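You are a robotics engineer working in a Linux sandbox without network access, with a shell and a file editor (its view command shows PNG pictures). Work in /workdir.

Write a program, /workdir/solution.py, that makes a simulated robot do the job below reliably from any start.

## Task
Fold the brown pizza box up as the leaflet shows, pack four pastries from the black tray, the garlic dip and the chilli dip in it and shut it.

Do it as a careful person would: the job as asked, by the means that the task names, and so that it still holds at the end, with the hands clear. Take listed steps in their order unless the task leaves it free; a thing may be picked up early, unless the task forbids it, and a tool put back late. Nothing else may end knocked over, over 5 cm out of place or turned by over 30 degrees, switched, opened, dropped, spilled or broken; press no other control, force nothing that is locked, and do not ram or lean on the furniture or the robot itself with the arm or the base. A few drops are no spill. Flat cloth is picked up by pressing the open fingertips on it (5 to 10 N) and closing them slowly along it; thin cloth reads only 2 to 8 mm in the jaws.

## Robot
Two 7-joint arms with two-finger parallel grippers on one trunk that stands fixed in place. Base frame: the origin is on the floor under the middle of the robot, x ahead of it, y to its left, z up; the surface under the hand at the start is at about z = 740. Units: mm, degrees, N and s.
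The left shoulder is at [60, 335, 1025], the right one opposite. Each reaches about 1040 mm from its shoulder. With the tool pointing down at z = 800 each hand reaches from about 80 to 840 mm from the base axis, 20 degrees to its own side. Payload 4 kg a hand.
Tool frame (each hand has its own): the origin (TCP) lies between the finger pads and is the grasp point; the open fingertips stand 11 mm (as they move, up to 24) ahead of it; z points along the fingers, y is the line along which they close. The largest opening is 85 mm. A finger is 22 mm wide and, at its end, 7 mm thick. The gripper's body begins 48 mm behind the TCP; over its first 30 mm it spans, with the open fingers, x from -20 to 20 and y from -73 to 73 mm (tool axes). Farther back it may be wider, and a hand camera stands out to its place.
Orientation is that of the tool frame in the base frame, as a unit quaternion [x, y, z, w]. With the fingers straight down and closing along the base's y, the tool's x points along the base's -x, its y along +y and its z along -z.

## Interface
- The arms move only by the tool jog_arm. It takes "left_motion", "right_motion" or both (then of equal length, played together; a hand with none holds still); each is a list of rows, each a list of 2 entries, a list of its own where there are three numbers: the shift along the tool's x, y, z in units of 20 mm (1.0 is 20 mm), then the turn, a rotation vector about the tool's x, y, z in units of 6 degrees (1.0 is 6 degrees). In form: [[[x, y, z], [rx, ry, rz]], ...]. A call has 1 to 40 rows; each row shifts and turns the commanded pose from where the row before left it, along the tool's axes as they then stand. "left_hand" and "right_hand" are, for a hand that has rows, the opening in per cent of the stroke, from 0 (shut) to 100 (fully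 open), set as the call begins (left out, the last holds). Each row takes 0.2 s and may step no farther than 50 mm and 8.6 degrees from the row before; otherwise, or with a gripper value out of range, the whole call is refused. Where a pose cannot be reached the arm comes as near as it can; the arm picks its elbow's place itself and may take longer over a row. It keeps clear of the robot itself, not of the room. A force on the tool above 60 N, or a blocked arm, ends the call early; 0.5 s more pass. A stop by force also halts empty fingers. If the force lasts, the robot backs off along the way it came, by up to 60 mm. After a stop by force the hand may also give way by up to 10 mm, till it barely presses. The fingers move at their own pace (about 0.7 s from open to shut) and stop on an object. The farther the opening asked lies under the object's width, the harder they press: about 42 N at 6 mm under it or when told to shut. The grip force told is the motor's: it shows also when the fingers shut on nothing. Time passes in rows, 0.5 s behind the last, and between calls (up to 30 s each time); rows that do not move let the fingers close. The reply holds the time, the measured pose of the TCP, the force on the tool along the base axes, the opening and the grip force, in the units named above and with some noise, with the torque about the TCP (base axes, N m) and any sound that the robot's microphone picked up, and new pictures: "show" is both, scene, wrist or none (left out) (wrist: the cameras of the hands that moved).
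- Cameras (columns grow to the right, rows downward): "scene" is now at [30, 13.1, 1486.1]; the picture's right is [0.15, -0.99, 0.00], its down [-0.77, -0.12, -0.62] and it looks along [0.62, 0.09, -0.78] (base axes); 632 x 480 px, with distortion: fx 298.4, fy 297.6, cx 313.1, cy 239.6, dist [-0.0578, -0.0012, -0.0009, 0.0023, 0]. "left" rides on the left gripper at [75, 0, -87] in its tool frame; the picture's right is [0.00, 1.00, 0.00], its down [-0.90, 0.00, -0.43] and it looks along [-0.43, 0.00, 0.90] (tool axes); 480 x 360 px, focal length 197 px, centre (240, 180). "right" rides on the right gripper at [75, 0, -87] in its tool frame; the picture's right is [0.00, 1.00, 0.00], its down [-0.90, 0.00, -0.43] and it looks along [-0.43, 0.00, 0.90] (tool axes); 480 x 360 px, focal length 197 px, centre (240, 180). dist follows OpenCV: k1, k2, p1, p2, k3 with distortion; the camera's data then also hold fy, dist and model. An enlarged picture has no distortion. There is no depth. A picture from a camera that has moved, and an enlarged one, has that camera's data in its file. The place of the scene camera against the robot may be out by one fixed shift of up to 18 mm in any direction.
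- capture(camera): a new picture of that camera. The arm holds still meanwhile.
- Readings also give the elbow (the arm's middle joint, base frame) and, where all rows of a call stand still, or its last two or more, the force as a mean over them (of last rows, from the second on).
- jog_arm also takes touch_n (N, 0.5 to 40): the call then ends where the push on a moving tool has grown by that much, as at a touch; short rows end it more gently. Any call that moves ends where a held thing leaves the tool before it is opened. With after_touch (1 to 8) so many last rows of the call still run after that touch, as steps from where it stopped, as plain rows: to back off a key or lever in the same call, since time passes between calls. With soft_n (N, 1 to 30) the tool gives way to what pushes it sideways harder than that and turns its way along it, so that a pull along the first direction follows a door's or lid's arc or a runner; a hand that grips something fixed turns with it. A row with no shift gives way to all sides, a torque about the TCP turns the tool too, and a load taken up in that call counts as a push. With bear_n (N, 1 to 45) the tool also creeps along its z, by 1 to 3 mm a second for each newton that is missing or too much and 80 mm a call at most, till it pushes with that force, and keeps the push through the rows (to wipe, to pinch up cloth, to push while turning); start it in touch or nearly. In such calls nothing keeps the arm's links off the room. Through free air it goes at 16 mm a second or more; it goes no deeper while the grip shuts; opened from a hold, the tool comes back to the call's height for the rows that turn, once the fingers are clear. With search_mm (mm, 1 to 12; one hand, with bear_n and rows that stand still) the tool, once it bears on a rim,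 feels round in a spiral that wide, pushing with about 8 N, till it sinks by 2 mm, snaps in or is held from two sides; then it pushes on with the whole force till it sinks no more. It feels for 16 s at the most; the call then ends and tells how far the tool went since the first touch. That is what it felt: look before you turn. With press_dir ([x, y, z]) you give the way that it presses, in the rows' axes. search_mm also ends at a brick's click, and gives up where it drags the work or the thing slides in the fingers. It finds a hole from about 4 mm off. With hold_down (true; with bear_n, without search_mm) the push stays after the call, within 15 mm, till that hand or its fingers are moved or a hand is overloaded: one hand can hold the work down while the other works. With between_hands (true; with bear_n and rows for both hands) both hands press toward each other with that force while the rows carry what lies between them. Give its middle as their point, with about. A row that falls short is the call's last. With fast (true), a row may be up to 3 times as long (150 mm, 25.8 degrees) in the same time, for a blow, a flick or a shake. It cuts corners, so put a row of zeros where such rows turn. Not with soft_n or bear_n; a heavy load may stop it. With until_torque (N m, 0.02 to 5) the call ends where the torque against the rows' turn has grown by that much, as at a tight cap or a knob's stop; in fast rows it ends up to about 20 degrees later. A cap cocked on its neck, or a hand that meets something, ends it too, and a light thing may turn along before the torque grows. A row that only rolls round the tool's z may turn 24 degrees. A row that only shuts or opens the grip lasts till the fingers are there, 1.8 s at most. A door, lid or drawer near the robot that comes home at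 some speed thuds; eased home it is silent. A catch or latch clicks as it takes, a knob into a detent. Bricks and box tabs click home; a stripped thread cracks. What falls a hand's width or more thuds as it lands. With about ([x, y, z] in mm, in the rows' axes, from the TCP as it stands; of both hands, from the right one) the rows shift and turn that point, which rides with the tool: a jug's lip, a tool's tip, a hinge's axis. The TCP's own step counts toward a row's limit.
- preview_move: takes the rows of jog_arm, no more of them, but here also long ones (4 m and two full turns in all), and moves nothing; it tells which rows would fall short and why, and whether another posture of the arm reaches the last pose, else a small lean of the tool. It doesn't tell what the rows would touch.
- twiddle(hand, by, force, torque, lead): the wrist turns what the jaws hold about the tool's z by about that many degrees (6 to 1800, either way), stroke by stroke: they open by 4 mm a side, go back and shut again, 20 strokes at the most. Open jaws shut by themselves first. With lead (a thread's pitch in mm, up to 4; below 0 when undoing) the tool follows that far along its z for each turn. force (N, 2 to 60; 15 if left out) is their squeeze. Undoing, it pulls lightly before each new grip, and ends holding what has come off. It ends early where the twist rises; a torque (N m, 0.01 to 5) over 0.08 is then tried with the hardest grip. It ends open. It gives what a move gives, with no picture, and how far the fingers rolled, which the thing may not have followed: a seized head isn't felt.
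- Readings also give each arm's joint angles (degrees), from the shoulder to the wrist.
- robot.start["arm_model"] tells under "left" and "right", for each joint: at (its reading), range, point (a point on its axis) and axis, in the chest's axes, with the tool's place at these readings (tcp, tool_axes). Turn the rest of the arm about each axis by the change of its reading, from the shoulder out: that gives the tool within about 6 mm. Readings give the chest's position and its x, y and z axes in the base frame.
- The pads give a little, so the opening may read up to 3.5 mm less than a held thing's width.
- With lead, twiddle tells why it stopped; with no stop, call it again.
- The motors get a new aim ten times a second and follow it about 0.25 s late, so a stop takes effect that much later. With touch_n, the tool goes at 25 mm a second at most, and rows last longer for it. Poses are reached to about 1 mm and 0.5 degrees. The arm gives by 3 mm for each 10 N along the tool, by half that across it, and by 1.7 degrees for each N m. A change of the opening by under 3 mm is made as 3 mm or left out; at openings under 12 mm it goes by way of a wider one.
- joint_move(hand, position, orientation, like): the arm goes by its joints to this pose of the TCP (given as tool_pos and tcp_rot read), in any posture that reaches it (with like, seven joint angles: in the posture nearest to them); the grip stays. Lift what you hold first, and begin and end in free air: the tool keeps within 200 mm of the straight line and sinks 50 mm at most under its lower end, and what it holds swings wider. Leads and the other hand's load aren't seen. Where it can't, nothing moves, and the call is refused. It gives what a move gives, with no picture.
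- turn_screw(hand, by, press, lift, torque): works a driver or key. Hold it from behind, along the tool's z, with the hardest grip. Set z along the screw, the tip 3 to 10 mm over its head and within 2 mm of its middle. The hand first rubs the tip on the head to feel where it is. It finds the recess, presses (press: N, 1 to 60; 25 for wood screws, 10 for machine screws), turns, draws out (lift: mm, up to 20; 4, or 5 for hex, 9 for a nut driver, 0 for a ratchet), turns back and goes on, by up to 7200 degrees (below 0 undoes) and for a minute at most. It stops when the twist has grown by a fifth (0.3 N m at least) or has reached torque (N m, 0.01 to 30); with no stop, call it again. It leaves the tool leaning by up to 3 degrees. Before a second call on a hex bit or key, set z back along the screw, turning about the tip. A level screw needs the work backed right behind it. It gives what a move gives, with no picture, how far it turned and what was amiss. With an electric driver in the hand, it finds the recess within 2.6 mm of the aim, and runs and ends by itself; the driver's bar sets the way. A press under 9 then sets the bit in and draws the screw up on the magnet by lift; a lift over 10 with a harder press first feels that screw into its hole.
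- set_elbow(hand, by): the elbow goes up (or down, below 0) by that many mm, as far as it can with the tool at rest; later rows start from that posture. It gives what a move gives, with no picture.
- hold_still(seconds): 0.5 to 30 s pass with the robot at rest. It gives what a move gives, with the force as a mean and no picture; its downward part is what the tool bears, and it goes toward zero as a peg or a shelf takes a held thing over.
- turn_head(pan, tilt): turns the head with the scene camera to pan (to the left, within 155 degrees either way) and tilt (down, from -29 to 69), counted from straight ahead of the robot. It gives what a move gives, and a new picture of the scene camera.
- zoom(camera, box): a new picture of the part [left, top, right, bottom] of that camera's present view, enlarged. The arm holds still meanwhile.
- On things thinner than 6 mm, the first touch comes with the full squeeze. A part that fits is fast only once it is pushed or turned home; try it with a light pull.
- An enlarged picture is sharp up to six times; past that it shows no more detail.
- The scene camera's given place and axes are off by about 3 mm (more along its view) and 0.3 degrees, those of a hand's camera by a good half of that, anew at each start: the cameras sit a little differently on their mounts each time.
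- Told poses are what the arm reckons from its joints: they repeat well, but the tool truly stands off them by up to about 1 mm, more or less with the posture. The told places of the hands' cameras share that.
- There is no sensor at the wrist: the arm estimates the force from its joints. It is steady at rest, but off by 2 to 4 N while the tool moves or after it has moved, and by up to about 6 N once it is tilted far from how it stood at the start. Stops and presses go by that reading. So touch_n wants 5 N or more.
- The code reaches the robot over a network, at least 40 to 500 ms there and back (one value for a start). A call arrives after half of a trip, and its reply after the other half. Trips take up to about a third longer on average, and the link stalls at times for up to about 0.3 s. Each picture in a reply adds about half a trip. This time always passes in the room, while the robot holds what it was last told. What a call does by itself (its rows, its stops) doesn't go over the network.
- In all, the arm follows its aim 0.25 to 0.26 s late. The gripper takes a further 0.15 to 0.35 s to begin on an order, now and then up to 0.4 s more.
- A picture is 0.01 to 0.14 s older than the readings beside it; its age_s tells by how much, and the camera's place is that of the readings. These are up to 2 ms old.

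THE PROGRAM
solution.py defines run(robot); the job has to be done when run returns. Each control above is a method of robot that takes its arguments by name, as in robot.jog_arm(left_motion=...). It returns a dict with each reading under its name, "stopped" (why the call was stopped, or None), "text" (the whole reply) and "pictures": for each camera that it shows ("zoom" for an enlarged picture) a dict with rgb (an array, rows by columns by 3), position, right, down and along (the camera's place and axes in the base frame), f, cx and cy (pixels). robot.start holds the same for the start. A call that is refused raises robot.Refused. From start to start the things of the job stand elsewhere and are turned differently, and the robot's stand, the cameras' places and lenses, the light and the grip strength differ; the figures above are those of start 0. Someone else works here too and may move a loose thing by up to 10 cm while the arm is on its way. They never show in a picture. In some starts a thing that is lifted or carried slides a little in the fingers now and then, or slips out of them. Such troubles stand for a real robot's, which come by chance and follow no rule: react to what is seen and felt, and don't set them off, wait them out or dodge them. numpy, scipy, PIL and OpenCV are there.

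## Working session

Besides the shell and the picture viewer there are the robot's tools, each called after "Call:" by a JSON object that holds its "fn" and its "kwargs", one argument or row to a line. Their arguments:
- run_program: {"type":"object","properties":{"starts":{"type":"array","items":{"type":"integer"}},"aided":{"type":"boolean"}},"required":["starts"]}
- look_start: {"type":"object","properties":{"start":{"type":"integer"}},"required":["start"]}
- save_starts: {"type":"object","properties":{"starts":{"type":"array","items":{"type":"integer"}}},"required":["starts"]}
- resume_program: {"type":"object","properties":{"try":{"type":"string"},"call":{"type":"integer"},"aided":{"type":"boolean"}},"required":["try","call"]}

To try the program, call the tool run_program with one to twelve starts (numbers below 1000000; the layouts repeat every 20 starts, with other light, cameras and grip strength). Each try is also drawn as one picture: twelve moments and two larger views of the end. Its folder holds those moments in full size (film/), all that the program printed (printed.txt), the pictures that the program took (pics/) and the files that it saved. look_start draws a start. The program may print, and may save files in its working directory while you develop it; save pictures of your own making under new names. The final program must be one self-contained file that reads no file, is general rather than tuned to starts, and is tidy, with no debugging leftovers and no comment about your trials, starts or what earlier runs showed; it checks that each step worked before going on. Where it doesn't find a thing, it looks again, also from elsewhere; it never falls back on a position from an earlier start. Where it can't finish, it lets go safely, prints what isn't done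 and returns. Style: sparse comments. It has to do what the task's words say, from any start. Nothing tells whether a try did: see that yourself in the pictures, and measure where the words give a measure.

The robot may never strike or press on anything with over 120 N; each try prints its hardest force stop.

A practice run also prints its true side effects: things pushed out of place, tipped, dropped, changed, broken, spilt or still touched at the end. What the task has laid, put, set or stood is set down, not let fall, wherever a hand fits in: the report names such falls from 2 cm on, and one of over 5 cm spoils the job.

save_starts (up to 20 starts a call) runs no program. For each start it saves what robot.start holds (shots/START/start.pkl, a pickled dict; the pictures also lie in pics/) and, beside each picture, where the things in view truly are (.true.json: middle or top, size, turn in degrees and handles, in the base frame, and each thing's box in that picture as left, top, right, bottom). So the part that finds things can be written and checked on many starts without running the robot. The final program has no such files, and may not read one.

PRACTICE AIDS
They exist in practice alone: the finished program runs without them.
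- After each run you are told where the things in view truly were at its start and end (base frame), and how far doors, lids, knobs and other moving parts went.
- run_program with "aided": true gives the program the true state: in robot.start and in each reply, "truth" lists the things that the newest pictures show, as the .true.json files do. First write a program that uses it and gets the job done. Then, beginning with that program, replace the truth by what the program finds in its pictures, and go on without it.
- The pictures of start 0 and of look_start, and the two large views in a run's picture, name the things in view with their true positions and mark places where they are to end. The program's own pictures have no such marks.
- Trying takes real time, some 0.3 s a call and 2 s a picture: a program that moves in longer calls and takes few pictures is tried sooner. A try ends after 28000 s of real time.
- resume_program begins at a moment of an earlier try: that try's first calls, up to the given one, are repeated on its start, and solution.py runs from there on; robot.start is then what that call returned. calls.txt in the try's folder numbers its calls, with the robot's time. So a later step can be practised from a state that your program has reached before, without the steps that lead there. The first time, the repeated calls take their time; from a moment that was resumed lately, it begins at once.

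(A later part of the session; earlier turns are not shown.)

```bash
cd /workdir && sed -n 690,999p src/d_job.py
```

```text
    def looks(self, kind):
        """Looks where a thing was lost, then on its usual side, on the other, and where the box may hide it."""
        usual = 1 if kind == 'pastry' else -1
        if self.lost is not None:
            yield self.look_from_above(kind, self.lost)
        yield from (self.look_from_afar(kind, side, False) for side in (usual, -usual))
        self.park()
        yield from (self.look_from_afar(kind, side, True) for side in (usual, -usual))
        yield from (self.look_from_above(kind, self.box.point(x, y))
                    for x, y in ((0, 0), (160, 0), (160, -230), (0, -330)))

    def wrist_view(self, hand):
        return View(self.arms.read['pictures'][hand])

    def headroom(self, points):
        """The least height at which a hand clears the box's walls and its raised lid at these places."""
        lid, (x, y, _) = corners(self.angles, family('lid')), self.box.local(points).T
        by_lid = (abs(x) < 210) & (y < -60) & (y > lid[:, 1].min() - 110)
        return TABLE + np.where(by_lid, lid[:, 2].max() + 42, np.where((abs(x) < 190) & (abs(y) < 170), 92, 0))

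    def travel(self, hand, tool, **options):
        """Goes to a pose, over the box where that is in the way."""
        marks = np.linspace(self.arms.aim[hand], tool, 13)
        floor = self.headroom(marks[:, :3])
        marks[:, 2] = np.max([marks[:, 2], floor, np.r_[floor[1:], 0], np.r_[0, floor[:-1]]], 0)
        self.arms.move(hand, *[within_reach(hand, mark) for mark in marks], tool, **options)

    def room_for(self, tool, opening, load=11):
        """How far the hand, and a load of this half length in it, stays from the box at this pose."""
        card = self.box.place(rims(self.angles))
        x, y, z = ((card - tool[:3]) @ orient(*tool[3:])).T
        behind = tips(opening) - z
        half_x = np.interp(behind, (25, 35, 41, 100, 104, 170), (load, 11, 20, 20, 38, 48))
        half_y = np.interp(behind, (0, 35, 51, 88), (7, 14, 31, 62)) + opening * np.interp(behind, (45, 88), (.5, .13))
        hand = np.max([abs(x) - half_x, abs(y) - half_y, -behind], 0)
        camera = np.max([abs(x - 65) - 32, abs(y) - 28, z + 62], 0)
        return min(hand.min(), camera.min())

    def best_grip(self, hand, kind, thing, azimuth, others):
        """The pose, opening and width of the grip that keeps best clear of the box and of other things."""
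        if kind == 'pastry':
            ways = ((False, (0, 180)), (True, (90, -90)))
        else:
            ways = ((False, (90, -90) if thing[3] == ON_SIDE else range(0, 360, 15)),)
        grips = []
        for endways, turns in ways:
            width = breadth(kind, thing, endways)
            for turn, more in itertools.product(turnable(hand, thing[2] + V(*turns)), (18, 12, 7)):
                covered = fingers(thing, turn, width + more)
                over_rim = (abs(self.room.clearance(covered[:, None]) + 5) < 11).any()
                tool = within_reach(hand, pose((*thing[:2], TABLE + 8 + 5 * over_rim), turn, at=tips(width) * Z), 50)
                room = min(gap(covered, others), self.room_for(tool, width + more) + 2)
                worth = min(4, room) - 3 * endways - .1 * over_rim + .01 * more - .002 * abs(turn - azimuth)
                grips.append((worth, tool, width + more, width))
        return max(grips, key=lambda grip: grip[0])[1:]

    def grip_lightly(self, hand, kind, tool, opening, width):
        """Closes in one go to a little under the thing's width; across a pastry only so far that it just carries."""
        arms = self.arms
        arms.move(hand, np.r_[tool[:2], arms.aim[hand][2], tool[3:]], drawn_back(tool, 45), width=opening)
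        arms.move(hand, drawn_back(tool, 30), tool, step=10, **({} if self.lost is None else {'touch_n': 7}))
        arms.grip(hand, width - (1.5 + 1.2 * self.misses if width == 36 else 4.5), show='wrist')
        arms.taken_at[hand], self.gripped = tool, self.wrist_view(hand)

    def holds(self, hand):
        """Whether the gripped thing is still there. A light grip hardly shows in the force, so the camera is asked."""
        if self.arms.squeeze(hand) > 3:
            return True
        self.arms.call('capture', camera=hand)
        return alike(self.gripped, self.wrist_view(hand)) > .52

    def lift(self, hand, kind, *way):
        self.arms.move(hand, *way or [shift(self.arms.aim[hand], 33 * Z)], step=10)
        if not self.holds(hand):
            self.misses += 1
            raise Trouble(f'the {kind} has not come up')

    def set_down(self, hand, tool, opening):
        self.arms.move(hand, shift(tool, 8 * Z), touch_n=8)
        self.arms.taken_at.pop(hand)
        self.arms.move(hand, shift(tool, 3 * Z), tool)
        self.arms.grip(hand, opening)
        self.arms.move(hand, drawn_back(tool, 25), step=20)

    def way_to_roll(self, hand, kind, thing, others):
        """The hand's azimuth for rolling a thing where it lies, or None if there is no room for that."""
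        if (self.room.clearance(thing[None]) > 58 and gap(thing[None, :2], others) > 58
                and self.edge + 55 < thing[0] < self.edge + 270):
            turn = wrap(thing[2], 180) if kind == 'pastry' else thing[2]
            for azimuth in turnable(hand, (turn - 90, turn + 90)):
                poses = [rolling(kind, thing, azimuth, lean, 13) for lean in (-35, 10, 52)]
                if all(268 < wrist_reach(hand, tool) < 705 and self.room_for(tool, 82) > 8 for tool in poses):
                    return azimuth
        return None

    def roll(self, hand, kind, thing, azimuth):
        """Turns a fallen thing onto its next face."""
        heights = (13, 19) if kind == 'pastry' else (13.5, 22)
        before, after = heights[::-1] if thing[3] == ON_SIDE else heights
        width, held = breadth(kind, thing, True), functools.partial(rolling, kind, thing, azimuth)
        self.travel(hand, held(0, 70))
        self.grip_lightly(hand, kind, held(-35, before), width + 16, width)
        self.lift(hand, kind, held(-35, 31))
        self.arms.move(hand, held(52, 31), step=8, turn=6)
        self.set_down(hand, held(52, after), width + 14)
        self.arms.move(hand, drawn_back(held(52, after), 60), held(0, 70))

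    def free_spot(self, hand, kind, thing, others):
        """Where to lay a thing to grip it again: on its tray if it is upright there, else where it can be rolled."""
        def worth(spot):
            body = np.vstack([fingers(spot, spot[2], 16), fingers(spot, spot[2] + 90, 46)])
            around = np.vstack([body, fingers(spot, spot[2], 48), fingers(spot, spot[2] + 90, 74)])
            return min(6, gap(around, others)) - max(0, 12 + self.room.clearance(body[:, None]).max())
        if thing[3] == UPRIGHT and self.room.clearance(thing[None]) < 0:
            spots = [thing + V(*offset, 0, 0) for offset in itertools.product(span(90, 3), repeat=2)]
            spot = max(spots, key=lambda spot: worth(spot) - .03 * norm(spot - thing))
            if worth(spot) > 2:
                return spot
        spots = [V(x, y, 0, thing[3]) for x in self.edge + np.arange(75, 255, 15) for y in span(555, 15)]
        for spot in sorted(spots, key=lambda spot: norm(spot[:2] - thing[:2])):
            if all(self.way_to_roll(hand, kind, spot + V(x, y, 0, 0), others) is not None
                   for x, y in ((-10, -10), (10, 10), (-10, 10), (10, -10))):
                return spot
        raise Trouble(f'there is no room to turn the {kind} over')

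    def ground(self, spot):
        """The point of the table, the tray or the box's floor at this spot."""
        point = V(*spot[:2], TABLE)
        return point + Z * (CARD if self.in_box(spot) else 3.5 * (self.room.clearance(point[None]) < 0))

    def placing(self, thing, tool, spot, azimuth):
        """The pose at this azimuth that puts a thing, gripped at the pose `tool`, on this spot."""
        turn = rot(Z, azimuth - tool[3])
        return np.r_[self.ground(spot) + turn @ (tool[:3] - self.ground(thing)), azimuth, turn[:2, :2] @ tool[4:]]

    def take(self, hand, kind, thing, azimuth):
        """Grips a thing, after moving it clear or turning it upright if need be. Gives where it lay and the grip."""
        others = []
        for _ in range(9):
            tool, opening, _ = self.best_grip(hand, kind, thing, azimuth, others)
            back = 18 * (self.room_for(tool, opening) > 20)
            self.travel(hand, shift(tool, rot(Z, tool[3]) @ V(-back, 0, 50)), width=opening, show='wrist')
            view, fallen = self.wrist_view(hand), self.lost is not None or thing[3] != UPRIGHT
            seen = self.outside(kind, view, thing, (130, 130), 1., fallen)
            if not seen:
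                raise Trouble(f'the {kind} is not where it was seen')
            before, thing = thing, seen[0]
            others = [(name, other) for name in KINDS for other in find(name, view, *thing[:2, None] + span(130, 1.))
                      if norm(other[:2] - thing[:2]) > 28]
            if norm(thing[:2] - before[:2]) > 12:
                continue
            tool, opening, width = self.best_grip(hand, kind, thing, azimuth, others)
            if thing[3] == UPRIGHT and width == breadth(kind, thing):
                self.grip_lightly(hand, kind, tool, opening, width)
                return thing, tool
            way = None if thing[3] == UPRIGHT else self.way_to_roll(hand, kind, thing, others)
            if thing[3] != UPRIGHT:
                self.lost = thing
            if way is not None:
                self.roll(hand, kind, thing, way)
                continue
            spot = self.free_spot(hand, kind, thing, others)
            ends = turnable(hand, tool[3] + spot[2] - thing[2] + V(0, 180))
            place = self.placing(thing, tool, spot, min(ends, key=lambda end: abs(end - tool[3])))
            self.grip_lightly(hand, kind, tool, opening, width)
            self.lift(hand, kind)
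            self.travel(hand, shift(place, 33 * Z), step=25)
            self.set_down(hand, place, width + 10)
            thing = V(*spot[:2], thing[2] + place[3] - tool[3], thing[3])
        raise Trouble(f'the {kind} cannot be gripped')

    def carry_to_wall(self, hand, place):
        """Carries a thing low over the table, round the lid if need be, to the wall nearest to its place."""
        start, (x, y, _) = self.arms.aim[hand], self.box.local(place[:3])
        end = corners(self.angles, family('lid'))[:, 1].min() - 85
        along = self.box.local(start[:3])[1]
        gates = ([(x, 132, place[3])] if along > 0 else
                 [(150, end, self.box.yaw)] * int(along < end) + [(150, y, self.box.yaw)])
        way = [start] + [shift(self.placing(start, start, self.box.point(x, y), turn), 3 * Z) for x, y, turn in gates]
        way = [within_reach(hand, mark) for a, b in zip(way, way[1:]) for mark in np.linspace(a, b, 9)[1:]]
        if all(self.room_for(mark, 44, 34) > 3 and wrist_reach(hand, mark) < 712 for mark in way):
            self.arms.move(hand, *way, step=30)

    def filled(self, hand, slot):
        """Whether the hand's camera sees the thing in its place."""
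        spot = self.box.point(*slot[1:3])
        for height in (45, 40):
            self.arms.rise(hand, height, show='wrist')
            things = find(slot[0], self.wrist_view(hand), *spot[:2, None] + span(70, 1.), fallen=height == 40)
            if any(norm(thing[:2] - spot[:2]) < 16 for thing in things):
                return True
        return False

    def pack(self, slot):
        kind, x, y, azimuth = slot
        if self.retry:
            self.aside()
            self.locate(['back'])
        thing = next((things[0] for things in self.looks(kind) if things), None)
        if thing is None:
            raise Trouble(f'no {kind} was found')
        hand = self.hand_for(thing)
        try:
            thing, tool = self.take(hand, kind, thing,
                                    self.box.yaw + self.box.front * azimuth * (hand == self.hands[0]))

            def in_slot():
                return self.placing(thing, tool, self.box.point(x, y), self.box.yaw + self.box.front * azimuth)
            self.lift(hand, kind)
            self.carry_to_wall(hand, in_slot())
            self.locate(['back'])
            self.travel(hand, shift(in_slot(), 62 * Z), step=25)
            if not self.holds(hand):
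                raise Trouble(f'the {kind} has slipped out')
            self.set_down(hand, in_slot(), breadth(kind, thing) + 7)
            if not self.filled(hand, slot):
                raise Trouble(f'the {kind} is not in its place in the box')
        except Trouble:
            self.lost = self.arms.aim[hand]
            if hand in self.arms.taken_at:
                self.arms.wait(.5)
                # An empty hand must not come down on what it has lost.
                self.arms.taken_at[hand] = shift(self.arms.taken_at[hand], 22 * (not self.holds(hand)) * Z)
            raise
        self.packed.append(slot)
        self.lost, self.misses = None, 0

    def shut(self):
        """One hand closes the lid and backs the box; the other stops the box in front, then tucks the flap in."""
        arms, (front, back) = self.arms, self.hands

        def jaws(y, z, lean):
            return self.box.pose((0, y, z), 0, (0, -lean), (0, -42.5, tips(85)))

        def pushing(angle):
            radius, off = np.interp(angle, (0, 30, 63), (75, 70, 60)), np.interp(angle, (0, 42), (6, 1.3))
            y, z = radius * sin(angle) - off * cos(angle), radius * cos(angle) + off * sin(angle)
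            return jaws(y - 81.5, z + 52.3, 48)

        def embracing(angle):
            lean = 90 - angle + np.degrees(np.arcsin((1.3 + 34.3 * sin(angle) - 2 * cos(angle)) / 85))
            return jaws(-83.5 + 85 * cos(lean), 18 + 85 * sin(lean), lean)

        def nail(y, z, lean=18):
            return self.box.pose((0, y, z), 90, (0, lean), (-11, 0, tips(0)))
        self.travel(back, np.r_[self.box.point(0, -400, 160), self.box.yaw, 0, 0], width=85)
        self.travel(front, nail(109, 115, 30), width=0)
        self.locate(['back'])
        self.measure(family('back'), {'back': np.arange(15, 72, 1.5), 'lid': np.arange(0, 70 if self.retry else 9, 3.)})
        R, t = folded(self.angles)['lid']
        _, end_y, end_z = R @ V(0, -285.5, 0) + t
        low = min(end_z - 28, 127)
        arms.move(back, jaws(end_y - 90, low + 20, 48))
        arms.move(front, nail(109, 115, 30), nail(99, 35, 30))
        arms.move(front, nail(84, 35, 30), step=6)
        arms.move(back, jaws(end_y - 40, low, 48))
        arms.move(back, jaws(end_y + 10, low, 48), jaws(max(end_y + 10, -181), 127, 48), step=12)
        arms.move(back, *[pushing(angle) for angle in np.linspace(0, 56, 8)], embracing(63), embracing(67), step=12)
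        arms.move(front, nail(112, 45, 30), nail(118, 105, 25), step=12)
        arms.move(front, nail(95, 105), nail(75, 92), nail(58, 84), step=6)
        arms.go({front: [nail(59, 73), nail(61, 62)], back: [embracing(74), embracing(82)]}, step=4, turn=2)
        arms.move(back, embracing(86), step=4, turn=2)
        arms.move(front, nail(85, 66), step=5)
        arms.move(front, nail(120, 130))
        arms.move(back, embracing(90), arms.pressing(back, embracing(90), -6 * Z), step=3, turn=2)
        arms.move(back, *[shift(embracing(90), self.box.vec(0, y, z)) for y, z in ((-6, 6), (-20, 30))], step=5)
        arms.rise(back, 80)
        self.angles.update({'back': 90, 'lid': 90, 'flap': 88, 'far back ear': 90, 'near back ear': 90})
        self.aside()
        self.locate(['lid'])
        self.measure(ALL, {'lid': np.arange(10, 100.)})
        self.demand('lid', 80, 80)

    def steps(self):
        return [('find the blank', self.survey),
                ('fold the far side', self.far_side),
                ('fold the near side', self.near_side),
                ('fold the ears', self.ears),
                ('fold the front wall', self.front_wall),
                ('lock the tabs', self.lock_front),
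                ('raise the back wall', self.back_wall),
                ('crease the lid', self.lay_on_lid),
                *[(f'fold the {name}', functools.partial(self.lid_panel, name))
                  for name in ('near wing', 'far wing', 'flap')],
                ('stand the box up', self.stand_up),
                *[(f'pack a {slot[0]}', functools.partial(self.pack, slot)) for slot in SLOTS],
                ('shut the lid', self.shut)]

    def attempt(self, step, tries=4):
        """Does a step, again if need be; gives what went wrong in the end, or None."""
        for number in range(tries):
            self.retry, self.last_try = number > 0, number == tries - 1
            try:
                return step()
            except (Trouble, self.arms.robot.Refused) as trouble:
                problem = str(trouble)
                self.arms.let_go()
        return problem


def run(robot):
    job = Job(robot)
    steps = job.steps()
    for done, (name, step) in enumerate(steps):
        problem = job.attempt(step)
        if problem:
            print(f"Could not {name}: {problem}. Not done: {'; '.join(name for name, _ in steps[done:])}.")
            return
    print('The box is folded, packed and shut.')
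```

```bash
cd /workdir && sed -i 's/def grip_lightly(self, hand, kind, /def grip_lightly(self, hand, /; s/self.grip_lightly(hand, kind, /self.grip_lightly(hand, /' src/d_job.py && grep -n "grip_lightly" src/*.py dev/*.py; ./mk.sh final && python3 -m pyflakes solution.py 2>&1 | head; cat src/c_robot.py; cp solution.py final_a.py
```

```text
src/d_job.py:747:    def grip_lightly(self, hand, tool, opening, width):
src/d_job.py:792:        self.grip_lightly(hand, held(-35, before), width + 16, width)
src/d_job.py:844:                self.grip_lightly(hand, tool, opening, width)
src/d_job.py:855:            self.grip_lightly(hand, tool, opening, width)
dev/q2.py:25:    job.grip_lightly = probe
dev/q3.py:25:    job.grip_lightly = probe
dev/q4.py:24:    job.grip_lightly = probe
dev/q5.py:36:    job.grip_lightly = probe
python3.13: No module named pyflakes

LEANS = sorted(range(-24, 25, 2), key=abs)


def wrist_reach(hand, tool):
    return norm(tool[:3] - 309.5 * orient(*tool[3:])[:, 2] - V(60, 335 * SIDE[hand], 1025))


def easiest(hand, options, poses):
    """The first option for which all poses(option) are within the arm's reach, else the one that comes nearest."""
    return min(options, key=lambda option: max(max(268 - reach, reach - 705, 0)
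                                               for reach in (wrist_reach(hand, tool) for tool in poses(option))))


def within_reach(hand, tool, rise=0):
    """The pose, leaning about the fingertips towards the shoulder or away from it if the arm needs that."""
    towards, tip = unit(V(60, 335 * SIDE[hand]) - tool[:2]), drawn_back(tool, -20)[:3]

    def leaning(lean):
        return pose(tip + 30 * sin(abs(lean)) * Z, tool[3], tool[4:] + lean * towards, 20 * Z)
    return leaning(easiest(hand, LEANS, lambda lean: [leaning(lean), shift(leaning(lean), rise * Z)]))


class Chain:
    """An arm's kinematics."""

    def __init__(self, model, chest):
        self.axes, self.points = unit(V(*model['axis'])), V(*model['point']) + chest
        self.at, self.range = V(*model['at']), V(*model['range'])
        self.tcp, self.tool = V(*model['tcp']) + chest, V(*model['tool_axes']).T

    def forward(self, joints):
        R, t, points, axes = np.eye(3), np.zeros(3), [], []
        for axis, point, angle in zip(self.axes, self.points, joints - self.at):
            points.append(R @ point + t)
            axes.append(R @ axis)
            turn = rot(axis, angle)
            R, t = R @ turn, t + R @ (point - turn @ point)
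        tcp = R @ self.tcp + t
        return tcp, R @ self.tool, np.vstack([np.cross(axes, tcp - points).T, np.transpose(axes)])

    def solve(self, tool, joints):
        weights = V(1, 1, 1, 300, 300, 300)
        for _ in range(80):
            tcp, R, J = self.forward(joints)
            J = J * weights[:, None]
            error = np.r_[tool[:3] - tcp, Rotation.from_matrix(orient(*tool[3:]) @ R.T).as_rotvec()] * weights
            change = np.degrees(J.T @ np.linalg.solve(J @ J.T + 25 * np.eye(6), error))
            joints = np.clip(joints + change * 15 / max(15, abs(change).max()), *self.range.T)
            if abs(change).max() < .1:
                break
        return joints


class Arms:
    """Moves the hands through poses in the base frame."""

    def __init__(self, robot):
        self.robot, self.read, self.clicks = robot, dict(robot.start), 0
        self.chains = {hand: Chain(robot.start['arm_model'][hand], V(*self.read['chest position'])) for hand in HANDS}
        self.aim = {hand: V(0, 0, 0, -35 * SIDE[hand], 0, 0) for hand in HANDS}
        self.taken_at = {}
        for hand in HANDS:
            self.sync(hand)

    def call(self, control, **arguments):
        reply = getattr(self.robot, control)(**arguments)
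        self.read.update(reply)
        self.clicks += sum(line.count('click') for line in reply['text'].split('\n') if 'heard' in line)
        return reply

    def measured(self, hand):
        R = Rotation.from_quat(self.read[hand + '_tcp_rot']).as_matrix()
        return posed(self.read[hand + '_tool_pos'], R, self.aim[hand][3])

    def sync(self, hand):
        self.aim[hand] = self.measured(hand)

    def width(self, hand):
        return self.read[hand + '_grip_width']

    def force(self, hand):
        return norm(V(*self.read[hand + '_force']))

    def lag(self, hand):
        return norm(self.measured(hand)[:3] - self.aim[hand][:3])

    def squeeze(self, hand):
        return self.read[hand + '_finger_force']

    def pressing(self, hand, tool, force):
        """The aim that makes the springy arm push with this force when the tool is held at this pose."""
        chain = self.chains[hand]
        _, R, J = chain.forward(chain.solve(tool, V(*self.read[hand + '_joint angles'])))
        give = J[:3] @ np.diag(V(.82, 1.13, 1.25, .6, 2.1, 2.6, 0) * 1e-6) @ J[:3].T + R @ np.diag([.1, .1, .29]) @ R.T
        return shift(tool, give @ force)

    def swing(self, hand, tool):
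        """Goes to the pose by the joints, with the elbow up."""
        side = SIDE[hand]
        bearing = heading(tool[:2] - V(60, 335 * side))
        like = self.chains[hand].solve(tool, V(-bearing * side, 30, 0, 85, 0, 65, (bearing - tool[3]) * side))
        self.call('joint_move', hand=hand, position=tool[:3].tolist(), like=like.tolist(),
                  orientation=Rotation.from_matrix(orient(*tool[3:])).as_quat().tolist())
        self.aim[hand] = tool

    def row(self, hand, tool):
        R, step = orient(*self.aim[hand][3:]), tool[:3] - self.aim[hand][:3]
        self.aim[hand] = tool
        turn = Rotation.from_matrix(R.T @ orient(*tool[3:])).as_rotvec(True)
        return [(R.T @ step / 20).tolist(), (turn / 6).tolist()]

    def go(self, ways, step=46, turn=8.2, widths=None, **options):
        """Takes each hand through its poses, by at most so many mm and degrees a row."""
        hands, count = list(ways), max(map(len, ways.values()))
        marks = np.stack([[self.aim[hand], *way] + [way[-1]] * (count - len(way)) for hand, way in ways.items()], 1)
        path = []
        for a, b in zip(marks, marks[1:]):
            change = b - a
            rows = max(norm(change[:, :3]).max() / step, (abs(change[:, 3]) + norm(change[:, 4:])).max() / turn)
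            path += list(np.linspace(a, b, int(rows - 1e-6) + 2)[1:])
        options.update({hand + '_hand': width / .85 for hand, width in (widths or {}).items() if width is not None})
        while path:
            part, path = path[:40], path[40:]
            motions = {hand + '_motion': [self.row(hand, tools[i]) for tools in part] for i, hand in enumerate(hands)}
            reply = self.call('jog_arm', **motions, **options)
            short = ('out of reach' in reply['text']
                     or any(self.lag(hand) > 8 + 1.1 * self.force(hand) for hand in hands))
            for hand in HANDS:
                free = self.aim[hand][2] > TABLE + 90 and self.force(hand) < 4.5 and hand not in self.taken_at
                if reply['stopped'] or hand in hands and (short or free and self.lag(hand) > 2.3):
                    self.sync(hand)
            if not reply['stopped'] and not short:
                continue
            if 'left the tool' not in (reply['stopped'] or '') or any(hand in self.taken_at for hand in hands):
                raise Trouble(reply['stopped'] or 'a pose was out of reach')
            path = part + path
            now = V(*[self.aim[hand] for hand in hands])
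            path = path[norm((path - now).reshape(len(path), -1)).argmin():]
            return self.go({hand: [tools[i] for tools in path] for i, hand in enumerate(hands)}, step, turn, **options)

    def move(self, hand, *way, width=None, **options):
        self.go({hand: way}, widths={hand: width}, **options)

    def rise(self, hand, height, **options):
        self.move(hand, shift(self.aim[hand], height * Z), **options)

    def grip(self, hand, width, rows=3, **options):
        self.move(hand, *[self.aim[hand]] * rows, width=width, **options)

    def release(self, hand, width):
        self.taken_at.pop(hand, None)
        self.grip(hand, width)

    def wait(self, seconds):
        self.call('hold_still', seconds=seconds)

    def let_go(self):
        """Sets down what is held and draws both hands up and out."""
        for hand in sorted(HANDS, key=lambda hand: (hand in self.taken_at, self.read[hand + '_force'][2] > 15,
                                                     -norm(self.aim[hand][4:]))):
            if hand in self.taken_at:
                level = self.taken_at.pop(hand)[2]
                with contextlib.suppress(Trouble, self.robot.Refused):
                    self.rise(hand, min(0, level - self.aim[hand][2]), touch_n=7)
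                with contextlib.suppress(Trouble, self.robot.Refused):
                    self.grip(hand, max(32, self.width(hand) + 8))
            with contextlib.suppress(Trouble, self.robot.Refused):
                if self.aim[hand][2] < TABLE + 150:
                    self.move(hand, drawn_back(self.aim[hand], 45), step=10)
                    above = shift(self.aim[hand], max(0, TABLE + 160 - self.aim[hand][2]) * Z)
                    self.move(hand, within_reach(hand, above))
            self.sync(hand)
```

Call:
{"fn": "run_program", "kwargs": {
  "starts": [250,251,252,253,254,255,256,257,258,259]
}}

```text
start 250: the program ran to its end; ended at 835 s after 384 calls; force stops 0; side effects: none; picture: runs/088_start250/film.png
truly, at the start (base frame, mm): brown pizza box middle [476.0, 63.0, 741.0], turned -176.0 degrees; pastry middle [526.0, 404.0, 755.0], turned -58.0 degrees; brown pizza box inside top [476.0, 62.0, 743.0], turned -176.0 degrees; pastry middle [584.0, 439.0, 755.0], turned -55.0 degrees; pastry middle [468.0, 369.0, 755.0], turned -61.0 degrees; pastry middle [410.0, 333.0, 755.0], turned -64.0 degrees; garlic dip middle [479.0, -394.0, 756.0], turned 71.0 degrees; chilli dip middle [564.0, -424.0, 756.0], turned 71.0 degrees; brown pizza box right back ear middle [358.0, -53.0, 741.0], turned to 0.0 degrees (shut 90.0, open 0.0); brown pizza box right side middle [349.0, 54.0, 741.0], turned to 0.0 degrees (shut 90.0, open 0.0); brown pizza box back wall middle [484.0, -44.0, 741.0], turned to -0.0 degrees (shut 90.0, open 0.0); brown pizza box right lid wing middle [376.0, -157.0, 741.0], turned to 0.0 degrees (shut 90.0, open 0.0); brown pizza box inner wall middle [464.0, 227.0, 741.0], turned to -0.0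 degrees (shut 90.0, open 0.0); brown pizza box wall top middle [466.0, 199.0, 741.0], turned to -0.0 degrees (shut 90.0, open 0.0); brown pizza box front wall middle [468.0, 170.0, 741.0], turned to -0.0 degrees (shut 90.0, open 0.0); brown pizza box lid middle [492.0, -145.0, 741.0], turned to 0.0 degrees (shut 90.0, open 0.0)
truly, at the end (base frame, mm): brown pizza box middle [483.0, 54.0, 741.0], turned -179.0 degrees; pastry middle [425.0, 21.0, 754.0], turned 1.0 degrees; brown pizza box inside top [483.0, 52.0, 743.0], turned -179.0 degrees; pastry middle [429.0, 79.0, 754.0], turned -89.0 degrees; pastry middle [480.0, 83.0, 754.0], turned -89.0 degrees; pastry middle [532.0, 80.0, 754.0], turned 91.0 degrees; white tray middle [521.0, -409.0, 745.0], turned 71.0 degrees; brown pizza box wall top middle [482.0, 132.0, 793.0], turned to 85.2 degrees (shut 90.0, open 0.0); brown pizza box front wall middle [482.0, 136.0, 767.0], turned to 89.5 degrees (shut 90.0, open 0.0); brown pizza box inner wall middle [482.0, 128.0, 768.0], turned to 93.9 degrees (shut 90.0, open 0.0); brown pizza box lid flap middle [482.0, 124.0, 765.0], turned to 86.0 degrees (shut 90.0, open 0.0); black tray middle [497.0, 386.0, 745.0], turned -59.0 degrees; brown pizza box lid middle [483.0, 47.0, 789.0], turned to 93.9 degrees (shut 90.0, open 0.0); brown pizza box left lid wing middle [578.0, 51.0, 770.0], turned to 96.8 degrees (shut 90.0, open 0.0); brown pizza box left side middle [584.0, 55.0, 767.0], turned to 89.6 degrees (shut 90.0, open 0.0); brown pizza box right lid wing middle [388.0, 49.0, 769.0], turned to 95.7 degrees (shut 90.0, open 0.0)
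truly, parts that move: brown pizza box right back ear turns from 90 (shut) to 0 (open) degrees: 0 at the start, -61.9 to 148.2 on the way, 89.5 at the end; brown pizza box right side turns from 90 (shut) to 0 (open) degrees: 0 at the start, 0 to 155.7 on the way, 90 at the end; brown pizza box back wall turns from 90 (shut) to 0 (open) degrees: -0 at the start, -0.1 to 91.2 on the way, 88.5 at the end; brown pizza box right lid wing turns from 90 (shut) to 0 (open) degrees: 0 at the start, 0 to 161.6 on the way, 95.7 at the end; brown pizza box inner wall turns from 90 (shut) to 0 (open) degrees: -0 at the start, -0 to 109.3 on the way, 93.9 at the end; brown pizza box wall top turns from 90 (shut) to 0 (open) degrees: -0 at the start, -0 to 93.2 on the way, 85.2 at the end; brown pizza box front wall turns from 90 (shut) to 0 (open) degrees: -0 at the start, -1.9 to 90.5 on the way, 89.5 at the end; brown pizza box lid turns from 90 (shut) to 0 (open) degrees: 0 at the start, -2.5 to 93.9 on the way, 93.9 at the end
The box is folded, packed and shut.

start 251: the program ran to its end; ended at 912 s after 374 calls; force stops 0; side effects: none; picture: runs/088_start251/film.png
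truly, at the start (base frame, mm): brown pizza box middle [572.0, -33.0, 741.0], turned -180.0 degrees; pastry middle [529.0, 268.0, 755.0], turned -83.0 degrees; brown pizza box inside top [572.0, -35.0, 743.0], turned -180.0 degrees; pastry middle [729.0, 308.0, 755.0], turned -74.0 degrees; pastry middle [596.0, 281.0, 755.0], turned -80.0 degrees; pastry middle [662.0, 295.0, 755.0], turned -77.0 degrees; garlic dip middle [500.0, -458.0, 756.0], turned 68.0 degrees; chilli dip middle [584.0, -491.0, 756.0], turned 68.0 degrees; brown pizza box back wall middle [573.0, -140.0, 741.0], turned to -0.0 degrees (shut 90.0, open 0.0); brown pizza box right back ear middle [446.0, -141.0, 741.0], turned to 0.0 degrees (shut 90.0, open 0.0); brown pizza box right lid wing middle [457.0, -247.0, 741.0], turned to 0.0 degrees (shut 90.0, open 0.0); brown pizza box lid middle [574.0, -242.0, 741.0], turned to 0.0 degrees (shut 90.0, open 0.0); brown pizza box lid flap middle [574.0, -340.0, 741.0], turned to 0.0 degrees (shut 90.0, open 0.0); brown pizza box right side middle [445.0, -34.0, 741.0], turned to 0.0 degrees (shut 90.0, open 0.0); brown pizza box left lid wing middle [690.0, -245.0, 741.0], turned to 0.0 degrees (shut 90.0, open 0.0); brown pizza box left back ear middle [700.0, -139.0, 741.0], turned to 0.0 degrees (shut 90.0, open 0.0)
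truly, at the end (base frame, mm): brown pizza box middle [559.0, -27.0, 741.0], turned 180.0 degrees; pastry middle [503.0, -56.0, 754.0], turned 0.0 degrees; brown pizza box inside top [559.0, -28.0, 743.0], turned 180.0 degrees; pastry middle [509.0, 1.0, 754.0], turned -90.0 degrees; pastry middle [558.0, 2.0, 754.0], turned -91.0 degrees; pastry middle [610.0, 0.0, 754.0], turned -90.0 degrees; white tray middle [542.0, -475.0, 745.0], turned 68.0 degrees; brown pizza box wall top middle [559.0, 52.0, 793.0], turned to 83.7 degrees (shut 90.0, open 0.0); brown pizza box front wall middle [559.0, 55.0, 767.0], turned to 89.5 degrees (shut 90.0, open 0.0); brown pizza box inner wall middle [559.0, 48.0, 768.0], turned to 95.4 degrees (shut 90.0, open 0.0); brown pizza box lid flap middle [559.0, 44.0, 765.0], turned to 85.0 degrees (shut 90.0, open 0.0); black tray middle [629.0, 288.0, 745.0], turned -78.0 degrees; brown pizza box lid middle [559.0, -34.0, 789.0], turned to 94.8 degrees (shut 90.0, open 0.0); brown pizza box left side middle [661.0, -27.0, 767.0], turned to 89.7 degrees (shut 90.0, open 0.0); brown pizza box left lid wing middle [653.0, -31.0, 770.0], turned to 97.6 degrees (shut 90.0, open 0.0); brown pizza box right lid wing middle [465.0, -31.0, 770.0], turned to 98.6 degrees (shut 90.0, open 0.0)
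truly, parts that move: brown pizza box back wall turns from 90 (shut) to 0 (open) degrees: -0 at the start, -0 to 90.8 on the way, 87.7 at the end; brown pizza box right back ear turns from 90 (shut) to 0 (open) degrees: 0 at the start, -63.5 to 151.3 on the way, 89.5 at the end; brown pizza box right lid wing turns from 90 (shut) to 0 (open) degrees: 0 at the start, -0.2 to 166.4 on the way, 98.6 at the end; brown pizza box lid turns from 90 (shut) to 0 (open) degrees: 0 at the start, -1.3 to 94.8 on the way, 94.8 at the end; brown pizza box lid flap turns from 90 (shut) to 0 (open) degrees: 0 at the start, 0 to 113.7 on the way, 85 at the end; brown pizza box right side turns from 90 (shut) to 0 (open) degrees: 0 at the start, 0 to 156.2 on the way, 90.1 at the end; brown pizza box left lid wing turns from 90 (shut) to 0 (open) degrees: 0 at the start, -0.4 to 164.5 on the way, 97.6 at the end; brown pizza box left back ear turns from 90 (shut) to 0 (open) degrees: 0 at the start, -36.5 to 147.9 on the way, 89.5 at the end
The box is folded, packed and shut.

start 252: the program ran to its end; ended at 874 s after 376 calls; force stops 0; side effects: none; picture: runs/088_start252/film.png
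truly, at the start (base frame, mm): brown pizza box middle [496.0, 86.0, 741.0], turned 179.0 degrees; pastry middle [584.0, 374.0, 755.0], turned 37.0 degrees; brown pizza box inside top [496.0, 84.0, 743.0], turned 179.0 degrees; pastry middle [448.0, 526.0, 755.0], turned 46.0 degrees; pastry middle [493.0, 475.0, 755.0], turned 43.0 degrees; pastry middle [539.0, 425.0, 755.0], turned 40.0 degrees; garlic dip middle [502.0, -336.0, 756.0], turned 24.0 degrees; chilli dip middle [539.0, -418.0, 756.0], turned 24.0 degrees; brown pizza box lid middle [493.0, -123.0, 741.0], turned to 0.0 degrees (shut 90.0, open 0.0); brown pizza box back wall middle [495.0, -21.0, 741.0], turned to -0.0 degrees (shut 90.0, open 0.0); brown pizza box left lid wing middle [610.0, -128.0, 741.0], turned to 0.0 degrees (shut 90.0, open 0.0); brown pizza box left back ear middle [622.0, -23.0, 741.0], turned to 0.0 degrees (shut 90.0, open 0.0); black tray middle [516.0, 450.0, 745.0], turned 42.0 degrees; brown pizza box lid flap middle [491.0, -221.0, 741.0], turned to 0.0 degrees (shut 90.0, open 0.0); brown pizza box right lid wing middle [376.0, -125.0, 741.0], turned to 0.0 degrees (shut 90.0, open 0.0); brown pizza box right back ear middle [368.0, -19.0, 741.0], turned to 0.0 degrees (shut 90.0, open 0.0)
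truly, at the end (base frame, mm): brown pizza box middle [504.0, 110.0, 741.0], turned 179.0 degrees; pastry middle [451.0, 78.0, 754.0], turned -1.0 degrees; brown pizza box inside top [504.0, 108.0, 743.0], turned 179.0 degrees; pastry middle [452.0, 136.0, 754.0], turned 89.0 degrees; pastry middle [504.0, 137.0, 754.0], turned 89.0 degrees; pastry middle [555.0, 136.0, 754.0], turned 90.0 degrees; brown pizza box wall top middle [505.0, 188.0, 793.0], turned to 86.9 degrees (shut 90.0, open 0.0); white tray middle [520.0, -377.0, 745.0], turned 24.0 degrees; brown pizza box front wall middle [505.0, 192.0, 767.0], turned to 89.4 degrees (shut 90.0, open 0.0); brown pizza box inner wall middle [505.0, 184.0, 768.0], turned to 92.3 degrees (shut 90.0, open 0.0); brown pizza box lid flap middle [505.0, 180.0, 766.0], turned to 85.5 degrees (shut 90.0, open 0.0); black tray middle [516.0, 450.0, 745.0], turned 42.0 degrees; brown pizza box lid middle [504.0, 103.0, 790.0], turned to 94.3 degrees (shut 90.0, open 0.0); brown pizza box left lid wing middle [599.0, 104.0, 770.0], turned to 96.9 degrees (shut 90.0, open 0.0); brown pizza box left side middle [606.0, 108.0, 767.0], turned to 89.6 degrees (shut 90.0, open 0.0); brown pizza box right side middle [403.0, 111.0, 767.0], turned to 89.6 degrees (shut 90.0, open 0.0)
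truly, parts that move: brown pizza box lid turns from 90 (shut) to 0 (open) degrees: 0 at the start, -0.8 to 94.3 on the way, 94.3 at the end; brown pizza box back wall turns from 90 (shut) to 0 (open) degrees: -0 at the start, -0 to 90.5 on the way, 87.7 at the end; brown pizza box left lid wing turns from 90 (shut) to 0 (open) degrees: 0 at the start, -0.1 to 163.5 on the way, 96.9 at the end; brown pizza box left back ear turns from 90 (shut) to 0 (open) degrees: 0 at the start, -68.1 to 145.6 on the way, 89.5 at the end; brown pizza box lid flap turns from 90 (shut) to 0 (open) degrees: 0 at the start, -0.2 to 117.5 on the way, 85.5 at the end; brown pizza box right lid wing turns from 90 (shut) to 0 (open) degrees: 0 at the start, -0.4 to 159.6 on the way, 94.7 at the end; brown pizza box right back ear turns from 90 (shut) to 0 (open) degrees: 0 at the start, -62.5 to 147 on the way, 89.5 at the end; brown pizza box left side turns from 90 (shut) to 0 (open) degrees: 0 at the start, 0 to 157.6 on the way, 89.6 at the end
The box is folded, packed and shut.

start 253: the program ran to its end; ended at 353 s after 163 calls; force stops 0; side effects: none; picture: runs/088_start253/film.png
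truly, at the start (base frame, mm): brown pizza box middle [447.0, -62.0, 741.0], turned 163.0 degrees; pastry middle [597.0, 275.0, 755.0], turned 93.0 degrees; brown pizza box inside top [446.0, -63.0, 743.0], turned 163.0 degrees; pastry middle [665.0, 282.0, 755.0], turned 90.0 degrees; pastry middle [461.0, 262.0, 755.0], turned 99.0 degrees; pastry middle [529.0, 269.0, 755.0], turned 96.0 degrees; garlic dip middle [526.0, -520.0, 756.0], turned -115.0 degrees; chilli dip middle [444.0, -482.0, 756.0], turned -115.0 degrees; black tray middle [563.0, 272.0, 745.0], turned 95.0 degrees; brown pizza box inner wall middle [496.0, 95.0, 741.0], turned to -0.0 degrees (shut 90.0, open 0.0); brown pizza box wall top middle [487.0, 68.0, 741.0], turned to -0.0 degrees (shut 90.0, open 0.0); brown pizza box back wall middle [415.0, -164.0, 741.0], turned to -0.0 degrees (shut 90.0, open 0.0); brown pizza box front wall middle [479.0, 41.0, 741.0], turned to -0.0 degrees (shut 90.0, open 0.0); brown pizza box left back ear middle [536.0, -202.0, 741.0], turned to 0.0 degrees (shut 90.0, open 0.0); brown pizza box right front ear middle [357.0, 79.0, 741.0], turned to -0.0 degrees (shut 90.0, open 0.0); brown pizza box lid middle [385.0, -262.0, 741.0], turned to -0.0 degrees (shut 90.0, open 0.0)
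truly, at the end (base frame, mm): brown pizza box middle [482.0, -63.0, 741.0], turned 179.0 degrees; pastry middle [597.0, 275.0, 755.0], turned 93.0 degrees; brown pizza box inside top [482.0, -64.0, 743.0], turned 179.0 degrees; pastry middle [665.0, 282.0, 755.0], turned 90.0 degrees; pastry middle [461.0, 262.0, 755.0], turned 99.0 degrees; pastry middle [529.0, 269.0, 755.0], turned 96.0 degrees; garlic dip middle [526.0, -520.0, 756.0], turned -115.0 degrees; chilli dip middle [444.0, -482.0, 756.0], turned -115.0 degrees; brown pizza box inner wall middle [484.0, 34.0, 805.0], turned to 35.1 degrees (shut 90.0, open 0.0); brown pizza box wall top middle [484.0, 52.0, 783.0], turned to 50.0 degrees (shut 90.0, open 0.0); brown pizza box left back ear middle [554.0, -142.0, 767.0], turned to 89.8 degrees (shut 90.0, open 0.0); brown pizza box right back ear middle [409.0, -142.0, 767.0], turned to 85.0 degrees (shut 90.0, open 0.0); brown pizza box front wall middle [484.0, 36.0, 761.0], turned to 48.6 degrees (shut 90.0, open 0.0); brown pizza box left side middle [584.0, -64.0, 767.0], turned to 90.6 degrees (shut 90.0, open 0.0); brown pizza box right front ear middle [411.0, 18.0, 767.0], turned to 87.4 degrees (shut 90.0, open 0.0); brown pizza box right side middle [381.0, -61.0, 767.0], turned to 90.4 degrees (shut 90.0, open 0.0)
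truly, parts that move: brown pizza box inner wall turns from 90 (shut) to 0 (open) degrees: -0 at the start, -0 to 68.5 on the way, 35.1 at the end; brown pizza box wall top turns from 90 (shut) to 0 (open) degrees: -0 at the start, -0.1 to 94.9 on the way, 50 at the end; brown pizza box back wall turns from 90 (shut) to 0 (open) degrees: -0 at the start, -0 to 15.5 on the way, 1.1 at the end; brown pizza box front wall turns from 90 (shut) to 0 (open) degrees: -0 at the start, -1.6 to 90.4 on the way, 48.6 at the end; brown pizza box left back ear turns from 90 (shut) to 0 (open) degrees: 0 at the start, -67.7 to 156.6 on the way, 89.8 at the end; brown pizza box right front ear turns from 90 (shut) to 0 (open) degrees: -0 at the start, -62.8 to 139.1 on the way, 87.4 at the end; brown pizza box lid turns from 90 (shut) to 0 (open) degrees: -0 at the start, -0.6 to -0 on the way, -0.6 at the end; brown pizza box left side turns from 90 (shut) to 0 (open) degrees: 0 at the start, 0 to 157.5 on the way, 90.6 at the end
Could not fold the front wall: the box was not found. Not done: fold the front wall; lock the tabs; raise the back wall; crease the lid; fold the near wing; fold the far wing; fold the flap; stand the box up; pack a pastry; pack a pastry; pack a pastry; pack a pastry; pack a garlic dip; pack a chilli dip; shut the lid.

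start 254: the program ran to its end; ended at 819 s after 373 calls; force stops 0; side effects: none; picture: runs/088_start254/film.png
truly, at the start (base frame, mm): brown pizza box middle [533.0, -49.0, 741.0], turned 174.0 degrees; pastry middle [421.0, 268.0, 755.0], turned -98.0 degrees; brown pizza box inside top [533.0, -51.0, 743.0], turned 174.0 degrees; pastry middle [556.0, 261.0, 755.0], turned -92.0 degrees; pastry middle [624.0, 258.0, 755.0], turned -89.0 degrees; pastry middle [489.0, 265.0, 755.0], turned -95.0 degrees; garlic dip middle [495.0, -494.0, 756.0], turned -39.0 degrees; chilli dip middle [438.0, -564.0, 756.0], turned -39.0 degrees; brown pizza box lid middle [510.0, -257.0, 741.0], turned to 0.0 degrees (shut 90.0, open 0.0); brown pizza box back wall middle [522.0, -156.0, 741.0], turned to -0.0 degrees (shut 90.0, open 0.0); brown pizza box right lid wing middle [394.0, -247.0, 741.0], turned to 0.0 degrees (shut 90.0, open 0.0); brown pizza box lid flap middle [500.0, -354.0, 741.0], turned to 0.0 degrees (shut 90.0, open 0.0); brown pizza box right back ear middle [395.0, -141.0, 741.0], turned to 0.0 degrees (shut 90.0, open 0.0); brown pizza box left lid wing middle [626.0, -273.0, 741.0], turned to 0.0 degrees (shut 90.0, open 0.0); brown pizza box right front ear middle [419.0, 72.0, 741.0], turned to -0.0 degrees (shut 90.0, open 0.0); brown pizza box left back ear middle [648.0, -169.0, 741.0], turned to 0.0 degrees (shut 90.0, open 0.0)
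truly, at the end (base frame, mm): brown pizza box middle [484.0, -39.0, 741.0], turned -179.0 degrees; pastry middle [430.0, -74.0, 754.0], turned -180.0 degrees; brown pizza box inside top [484.0, -41.0, 743.0], turned -179.0 degrees; pastry middle [433.0, -14.0, 754.0], turned -90.0 degrees; pastry middle [480.0, -11.0, 754.0], turned -89.0 degrees; pastry middle [533.0, -11.0, 754.0], turned -89.0 degrees; brown pizza box wall top middle [483.0, 39.0, 793.0], turned to 84.8 degrees (shut 90.0, open 0.0); white tray middle [467.0, -529.0, 745.0], turned -39.0 degrees; brown pizza box front wall middle [483.0, 43.0, 767.0], turned to 89.5 degrees (shut 90.0, open 0.0); black tray middle [522.0, 263.0, 745.0], turned -93.0 degrees; brown pizza box inner wall middle [483.0, 36.0, 768.0], turned to 94.4 degrees (shut 90.0, open 0.0); brown pizza box lid flap middle [483.0, 31.0, 767.0], turned to 85.9 degrees (shut 90.0, open 0.0); brown pizza box lid middle [485.0, -46.0, 791.0], turned to 93.8 degrees (shut 90.0, open 0.0); brown pizza box right lid wing middle [390.0, -45.0, 771.0], turned to 96.5 degrees (shut 90.0, open 0.0); brown pizza box right side middle [383.0, -41.0, 767.0], turned to 90.0 degrees (shut 90.0, open 0.0); brown pizza box left lid wing middle [579.0, -42.0, 771.0], turned to 96.6 degrees (shut 90.0, open 0.0)
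truly, parts that move: brown pizza box lid turns from 90 (shut) to 0 (open) degrees: 0 at the start, -1.2 to 93.8 on the way, 93.8 at the end; brown pizza box back wall turns from 90 (shut) to 0 (open) degrees: -0 at the start, -0.6 to 90.7 on the way, 87.6 at the end; brown pizza box right lid wing turns from 90 (shut) to 0 (open) degrees: 0 at the start, 0 to 163 on the way, 96.5 at the end; brown pizza box lid flap turns from 90 (shut) to 0 (open) degrees: 0 at the start, 0 to 119.2 on the way, 85.9 at the end; brown pizza box right back ear turns from 90 (shut) to 0 (open) degrees: 0 at the start, -57.8 to 149.2 on the way, 89.5 at the end; brown pizza box left lid wing turns from 90 (shut) to 0 (open) degrees: 0 at the start, 0 to 163 on the way, 96.6 at the end; brown pizza box right front ear turns from 90 (shut) to 0 (open) degrees: -0 at the start, -57.9 to 145.2 on the way, 89.6 at the end; brown pizza box left back ear turns from 90 (shut) to 0 (open) degrees: 0 at the start, -63.1 to 148.5 on the way, 89.5 at the end
The box is folded, packed and shut.

start 255: the program ran to its end; ended at 891 s after 379 calls; force stops 0; side effects: none; picture: runs/088_start255/film.png
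truly, at the start (base frame, mm): brown pizza box middle [512.0, -27.0, 741.0], turned 177.0 degrees; pastry middle [474.0, 405.0, 755.0], turned 62.0 degrees; brown pizza box inside top [512.0, -29.0, 743.0], turned 177.0 degrees; pastry middle [589.0, 332.0, 755.0], turned 56.0 degrees; pastry middle [531.0, 369.0, 755.0], turned 59.0 degrees; pastry middle [646.0, 296.0, 755.0], turned 53.0 degrees; garlic dip middle [611.0, -423.0, 756.0], turned 48.0 degrees; chilli dip middle [678.0, -483.0, 756.0], turned 48.0 degrees; brown pizza box inner wall middle [522.0, 137.0, 741.0], turned to -0.0 degrees (shut 90.0, open 0.0); brown pizza box wall top middle [521.0, 109.0, 741.0], turned to -0.0 degrees (shut 90.0, open 0.0); black tray middle [560.0, 351.0, 745.0], turned 58.0 degrees; brown pizza box front wall middle [519.0, 80.0, 741.0], turned to -0.0 degrees (shut 90.0, open 0.0); brown pizza box right front ear middle [392.0, 88.0, 741.0], turned to -0.0 degrees (shut 90.0, open 0.0); brown pizza box left front ear middle [646.0, 72.0, 741.0], turned to -0.0 degrees (shut 90.0, open 0.0); brown pizza box right back ear middle [379.0, -126.0, 741.0], turned to 0.0 degrees (shut 90.0, open 0.0); brown pizza box back wall middle [506.0, -134.0, 741.0], turned to -0.0 degrees (shut 90.0, open 0.0)
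truly, at the end (base frame, mm): brown pizza box middle [507.0, -29.0, 741.0], turned -178.0 degrees; pastry middle [452.0, -63.0, 754.0], turned 2.0 degrees; brown pizza box inside top [507.0, -31.0, 743.0], turned -178.0 degrees; pastry middle [452.0, -7.0, 754.0], turned 91.0 degrees; pastry middle [504.0, 1.0, 754.0], turned 91.0 degrees; pastry middle [555.0, 0.0, 754.0], turned 92.0 degrees; brown pizza box wall top middle [504.0, 50.0, 793.0], turned to 83.0 degrees (shut 90.0, open 0.0); brown pizza box front wall middle [504.0, 53.0, 767.0], turned to 89.5 degrees (shut 90.0, open 0.0); brown pizza box inner wall middle [504.0, 46.0, 768.0], turned to 96.1 degrees (shut 90.0, open 0.0); brown pizza box lid flap middle [504.0, 42.0, 765.0], turned to 87.7 degrees (shut 90.0, open 0.0); white tray middle [644.0, -453.0, 745.0], turned 48.0 degrees; black tray middle [560.0, 351.0, 745.0], turned 58.0 degrees; brown pizza box lid middle [507.0, -34.0, 789.0], turned to 92.5 degrees (shut 90.0, open 0.0); brown pizza box left lid wing middle [601.0, -28.0, 770.0], turned to 97.9 degrees (shut 90.0, open 0.0); brown pizza box right lid wing middle [412.0, -35.0, 770.0], turned to 95.8 degrees (shut 90.0, open 0.0); brown pizza box right side middle [406.0, -33.0, 767.0], turned to 89.9 degrees (shut 90.0, open 0.0)
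truly, parts that move: brown pizza box inner wall turns from 90 (shut) to 0 (open) degrees: -0 at the start, -0 to 109.4 on the way, 96.1 at the end; brown pizza box wall top turns from 90 (shut) to 0 (open) degrees: -0 at the start, -0 to 94.1 on the way, 83 at the end; brown pizza box front wall turns from 90 (shut) to 0 (open) degrees: -0 at the start, -1.8 to 90.5 on the way, 89.5 at the end; brown pizza box right front ear turns from 90 (shut) to 0 (open) degrees: -0 at the start, -57 to 143.5 on the way, 89.6 at the end; brown pizza box left front ear turns from 90 (shut) to 0 (open) degrees: -0 at the start, -67.7 to 149.1 on the way, 89.6 at the end; brown pizza box right back ear turns from 90 (shut) to 0 (open) degrees: 0 at the start, -57 to 147.7 on the way, 89.6 at the end; brown pizza box back wall turns from 90 (shut) to 0 (open) degrees: -0 at the start, -0 to 90.9 on the way, 89.9 at the end; brown pizza box right lid wing turns from 90 (shut) to 0 (open) degrees: 0 at the start, 0 to 161.7 on the way, 95.8 at the end
The box is folded, packed and shut.

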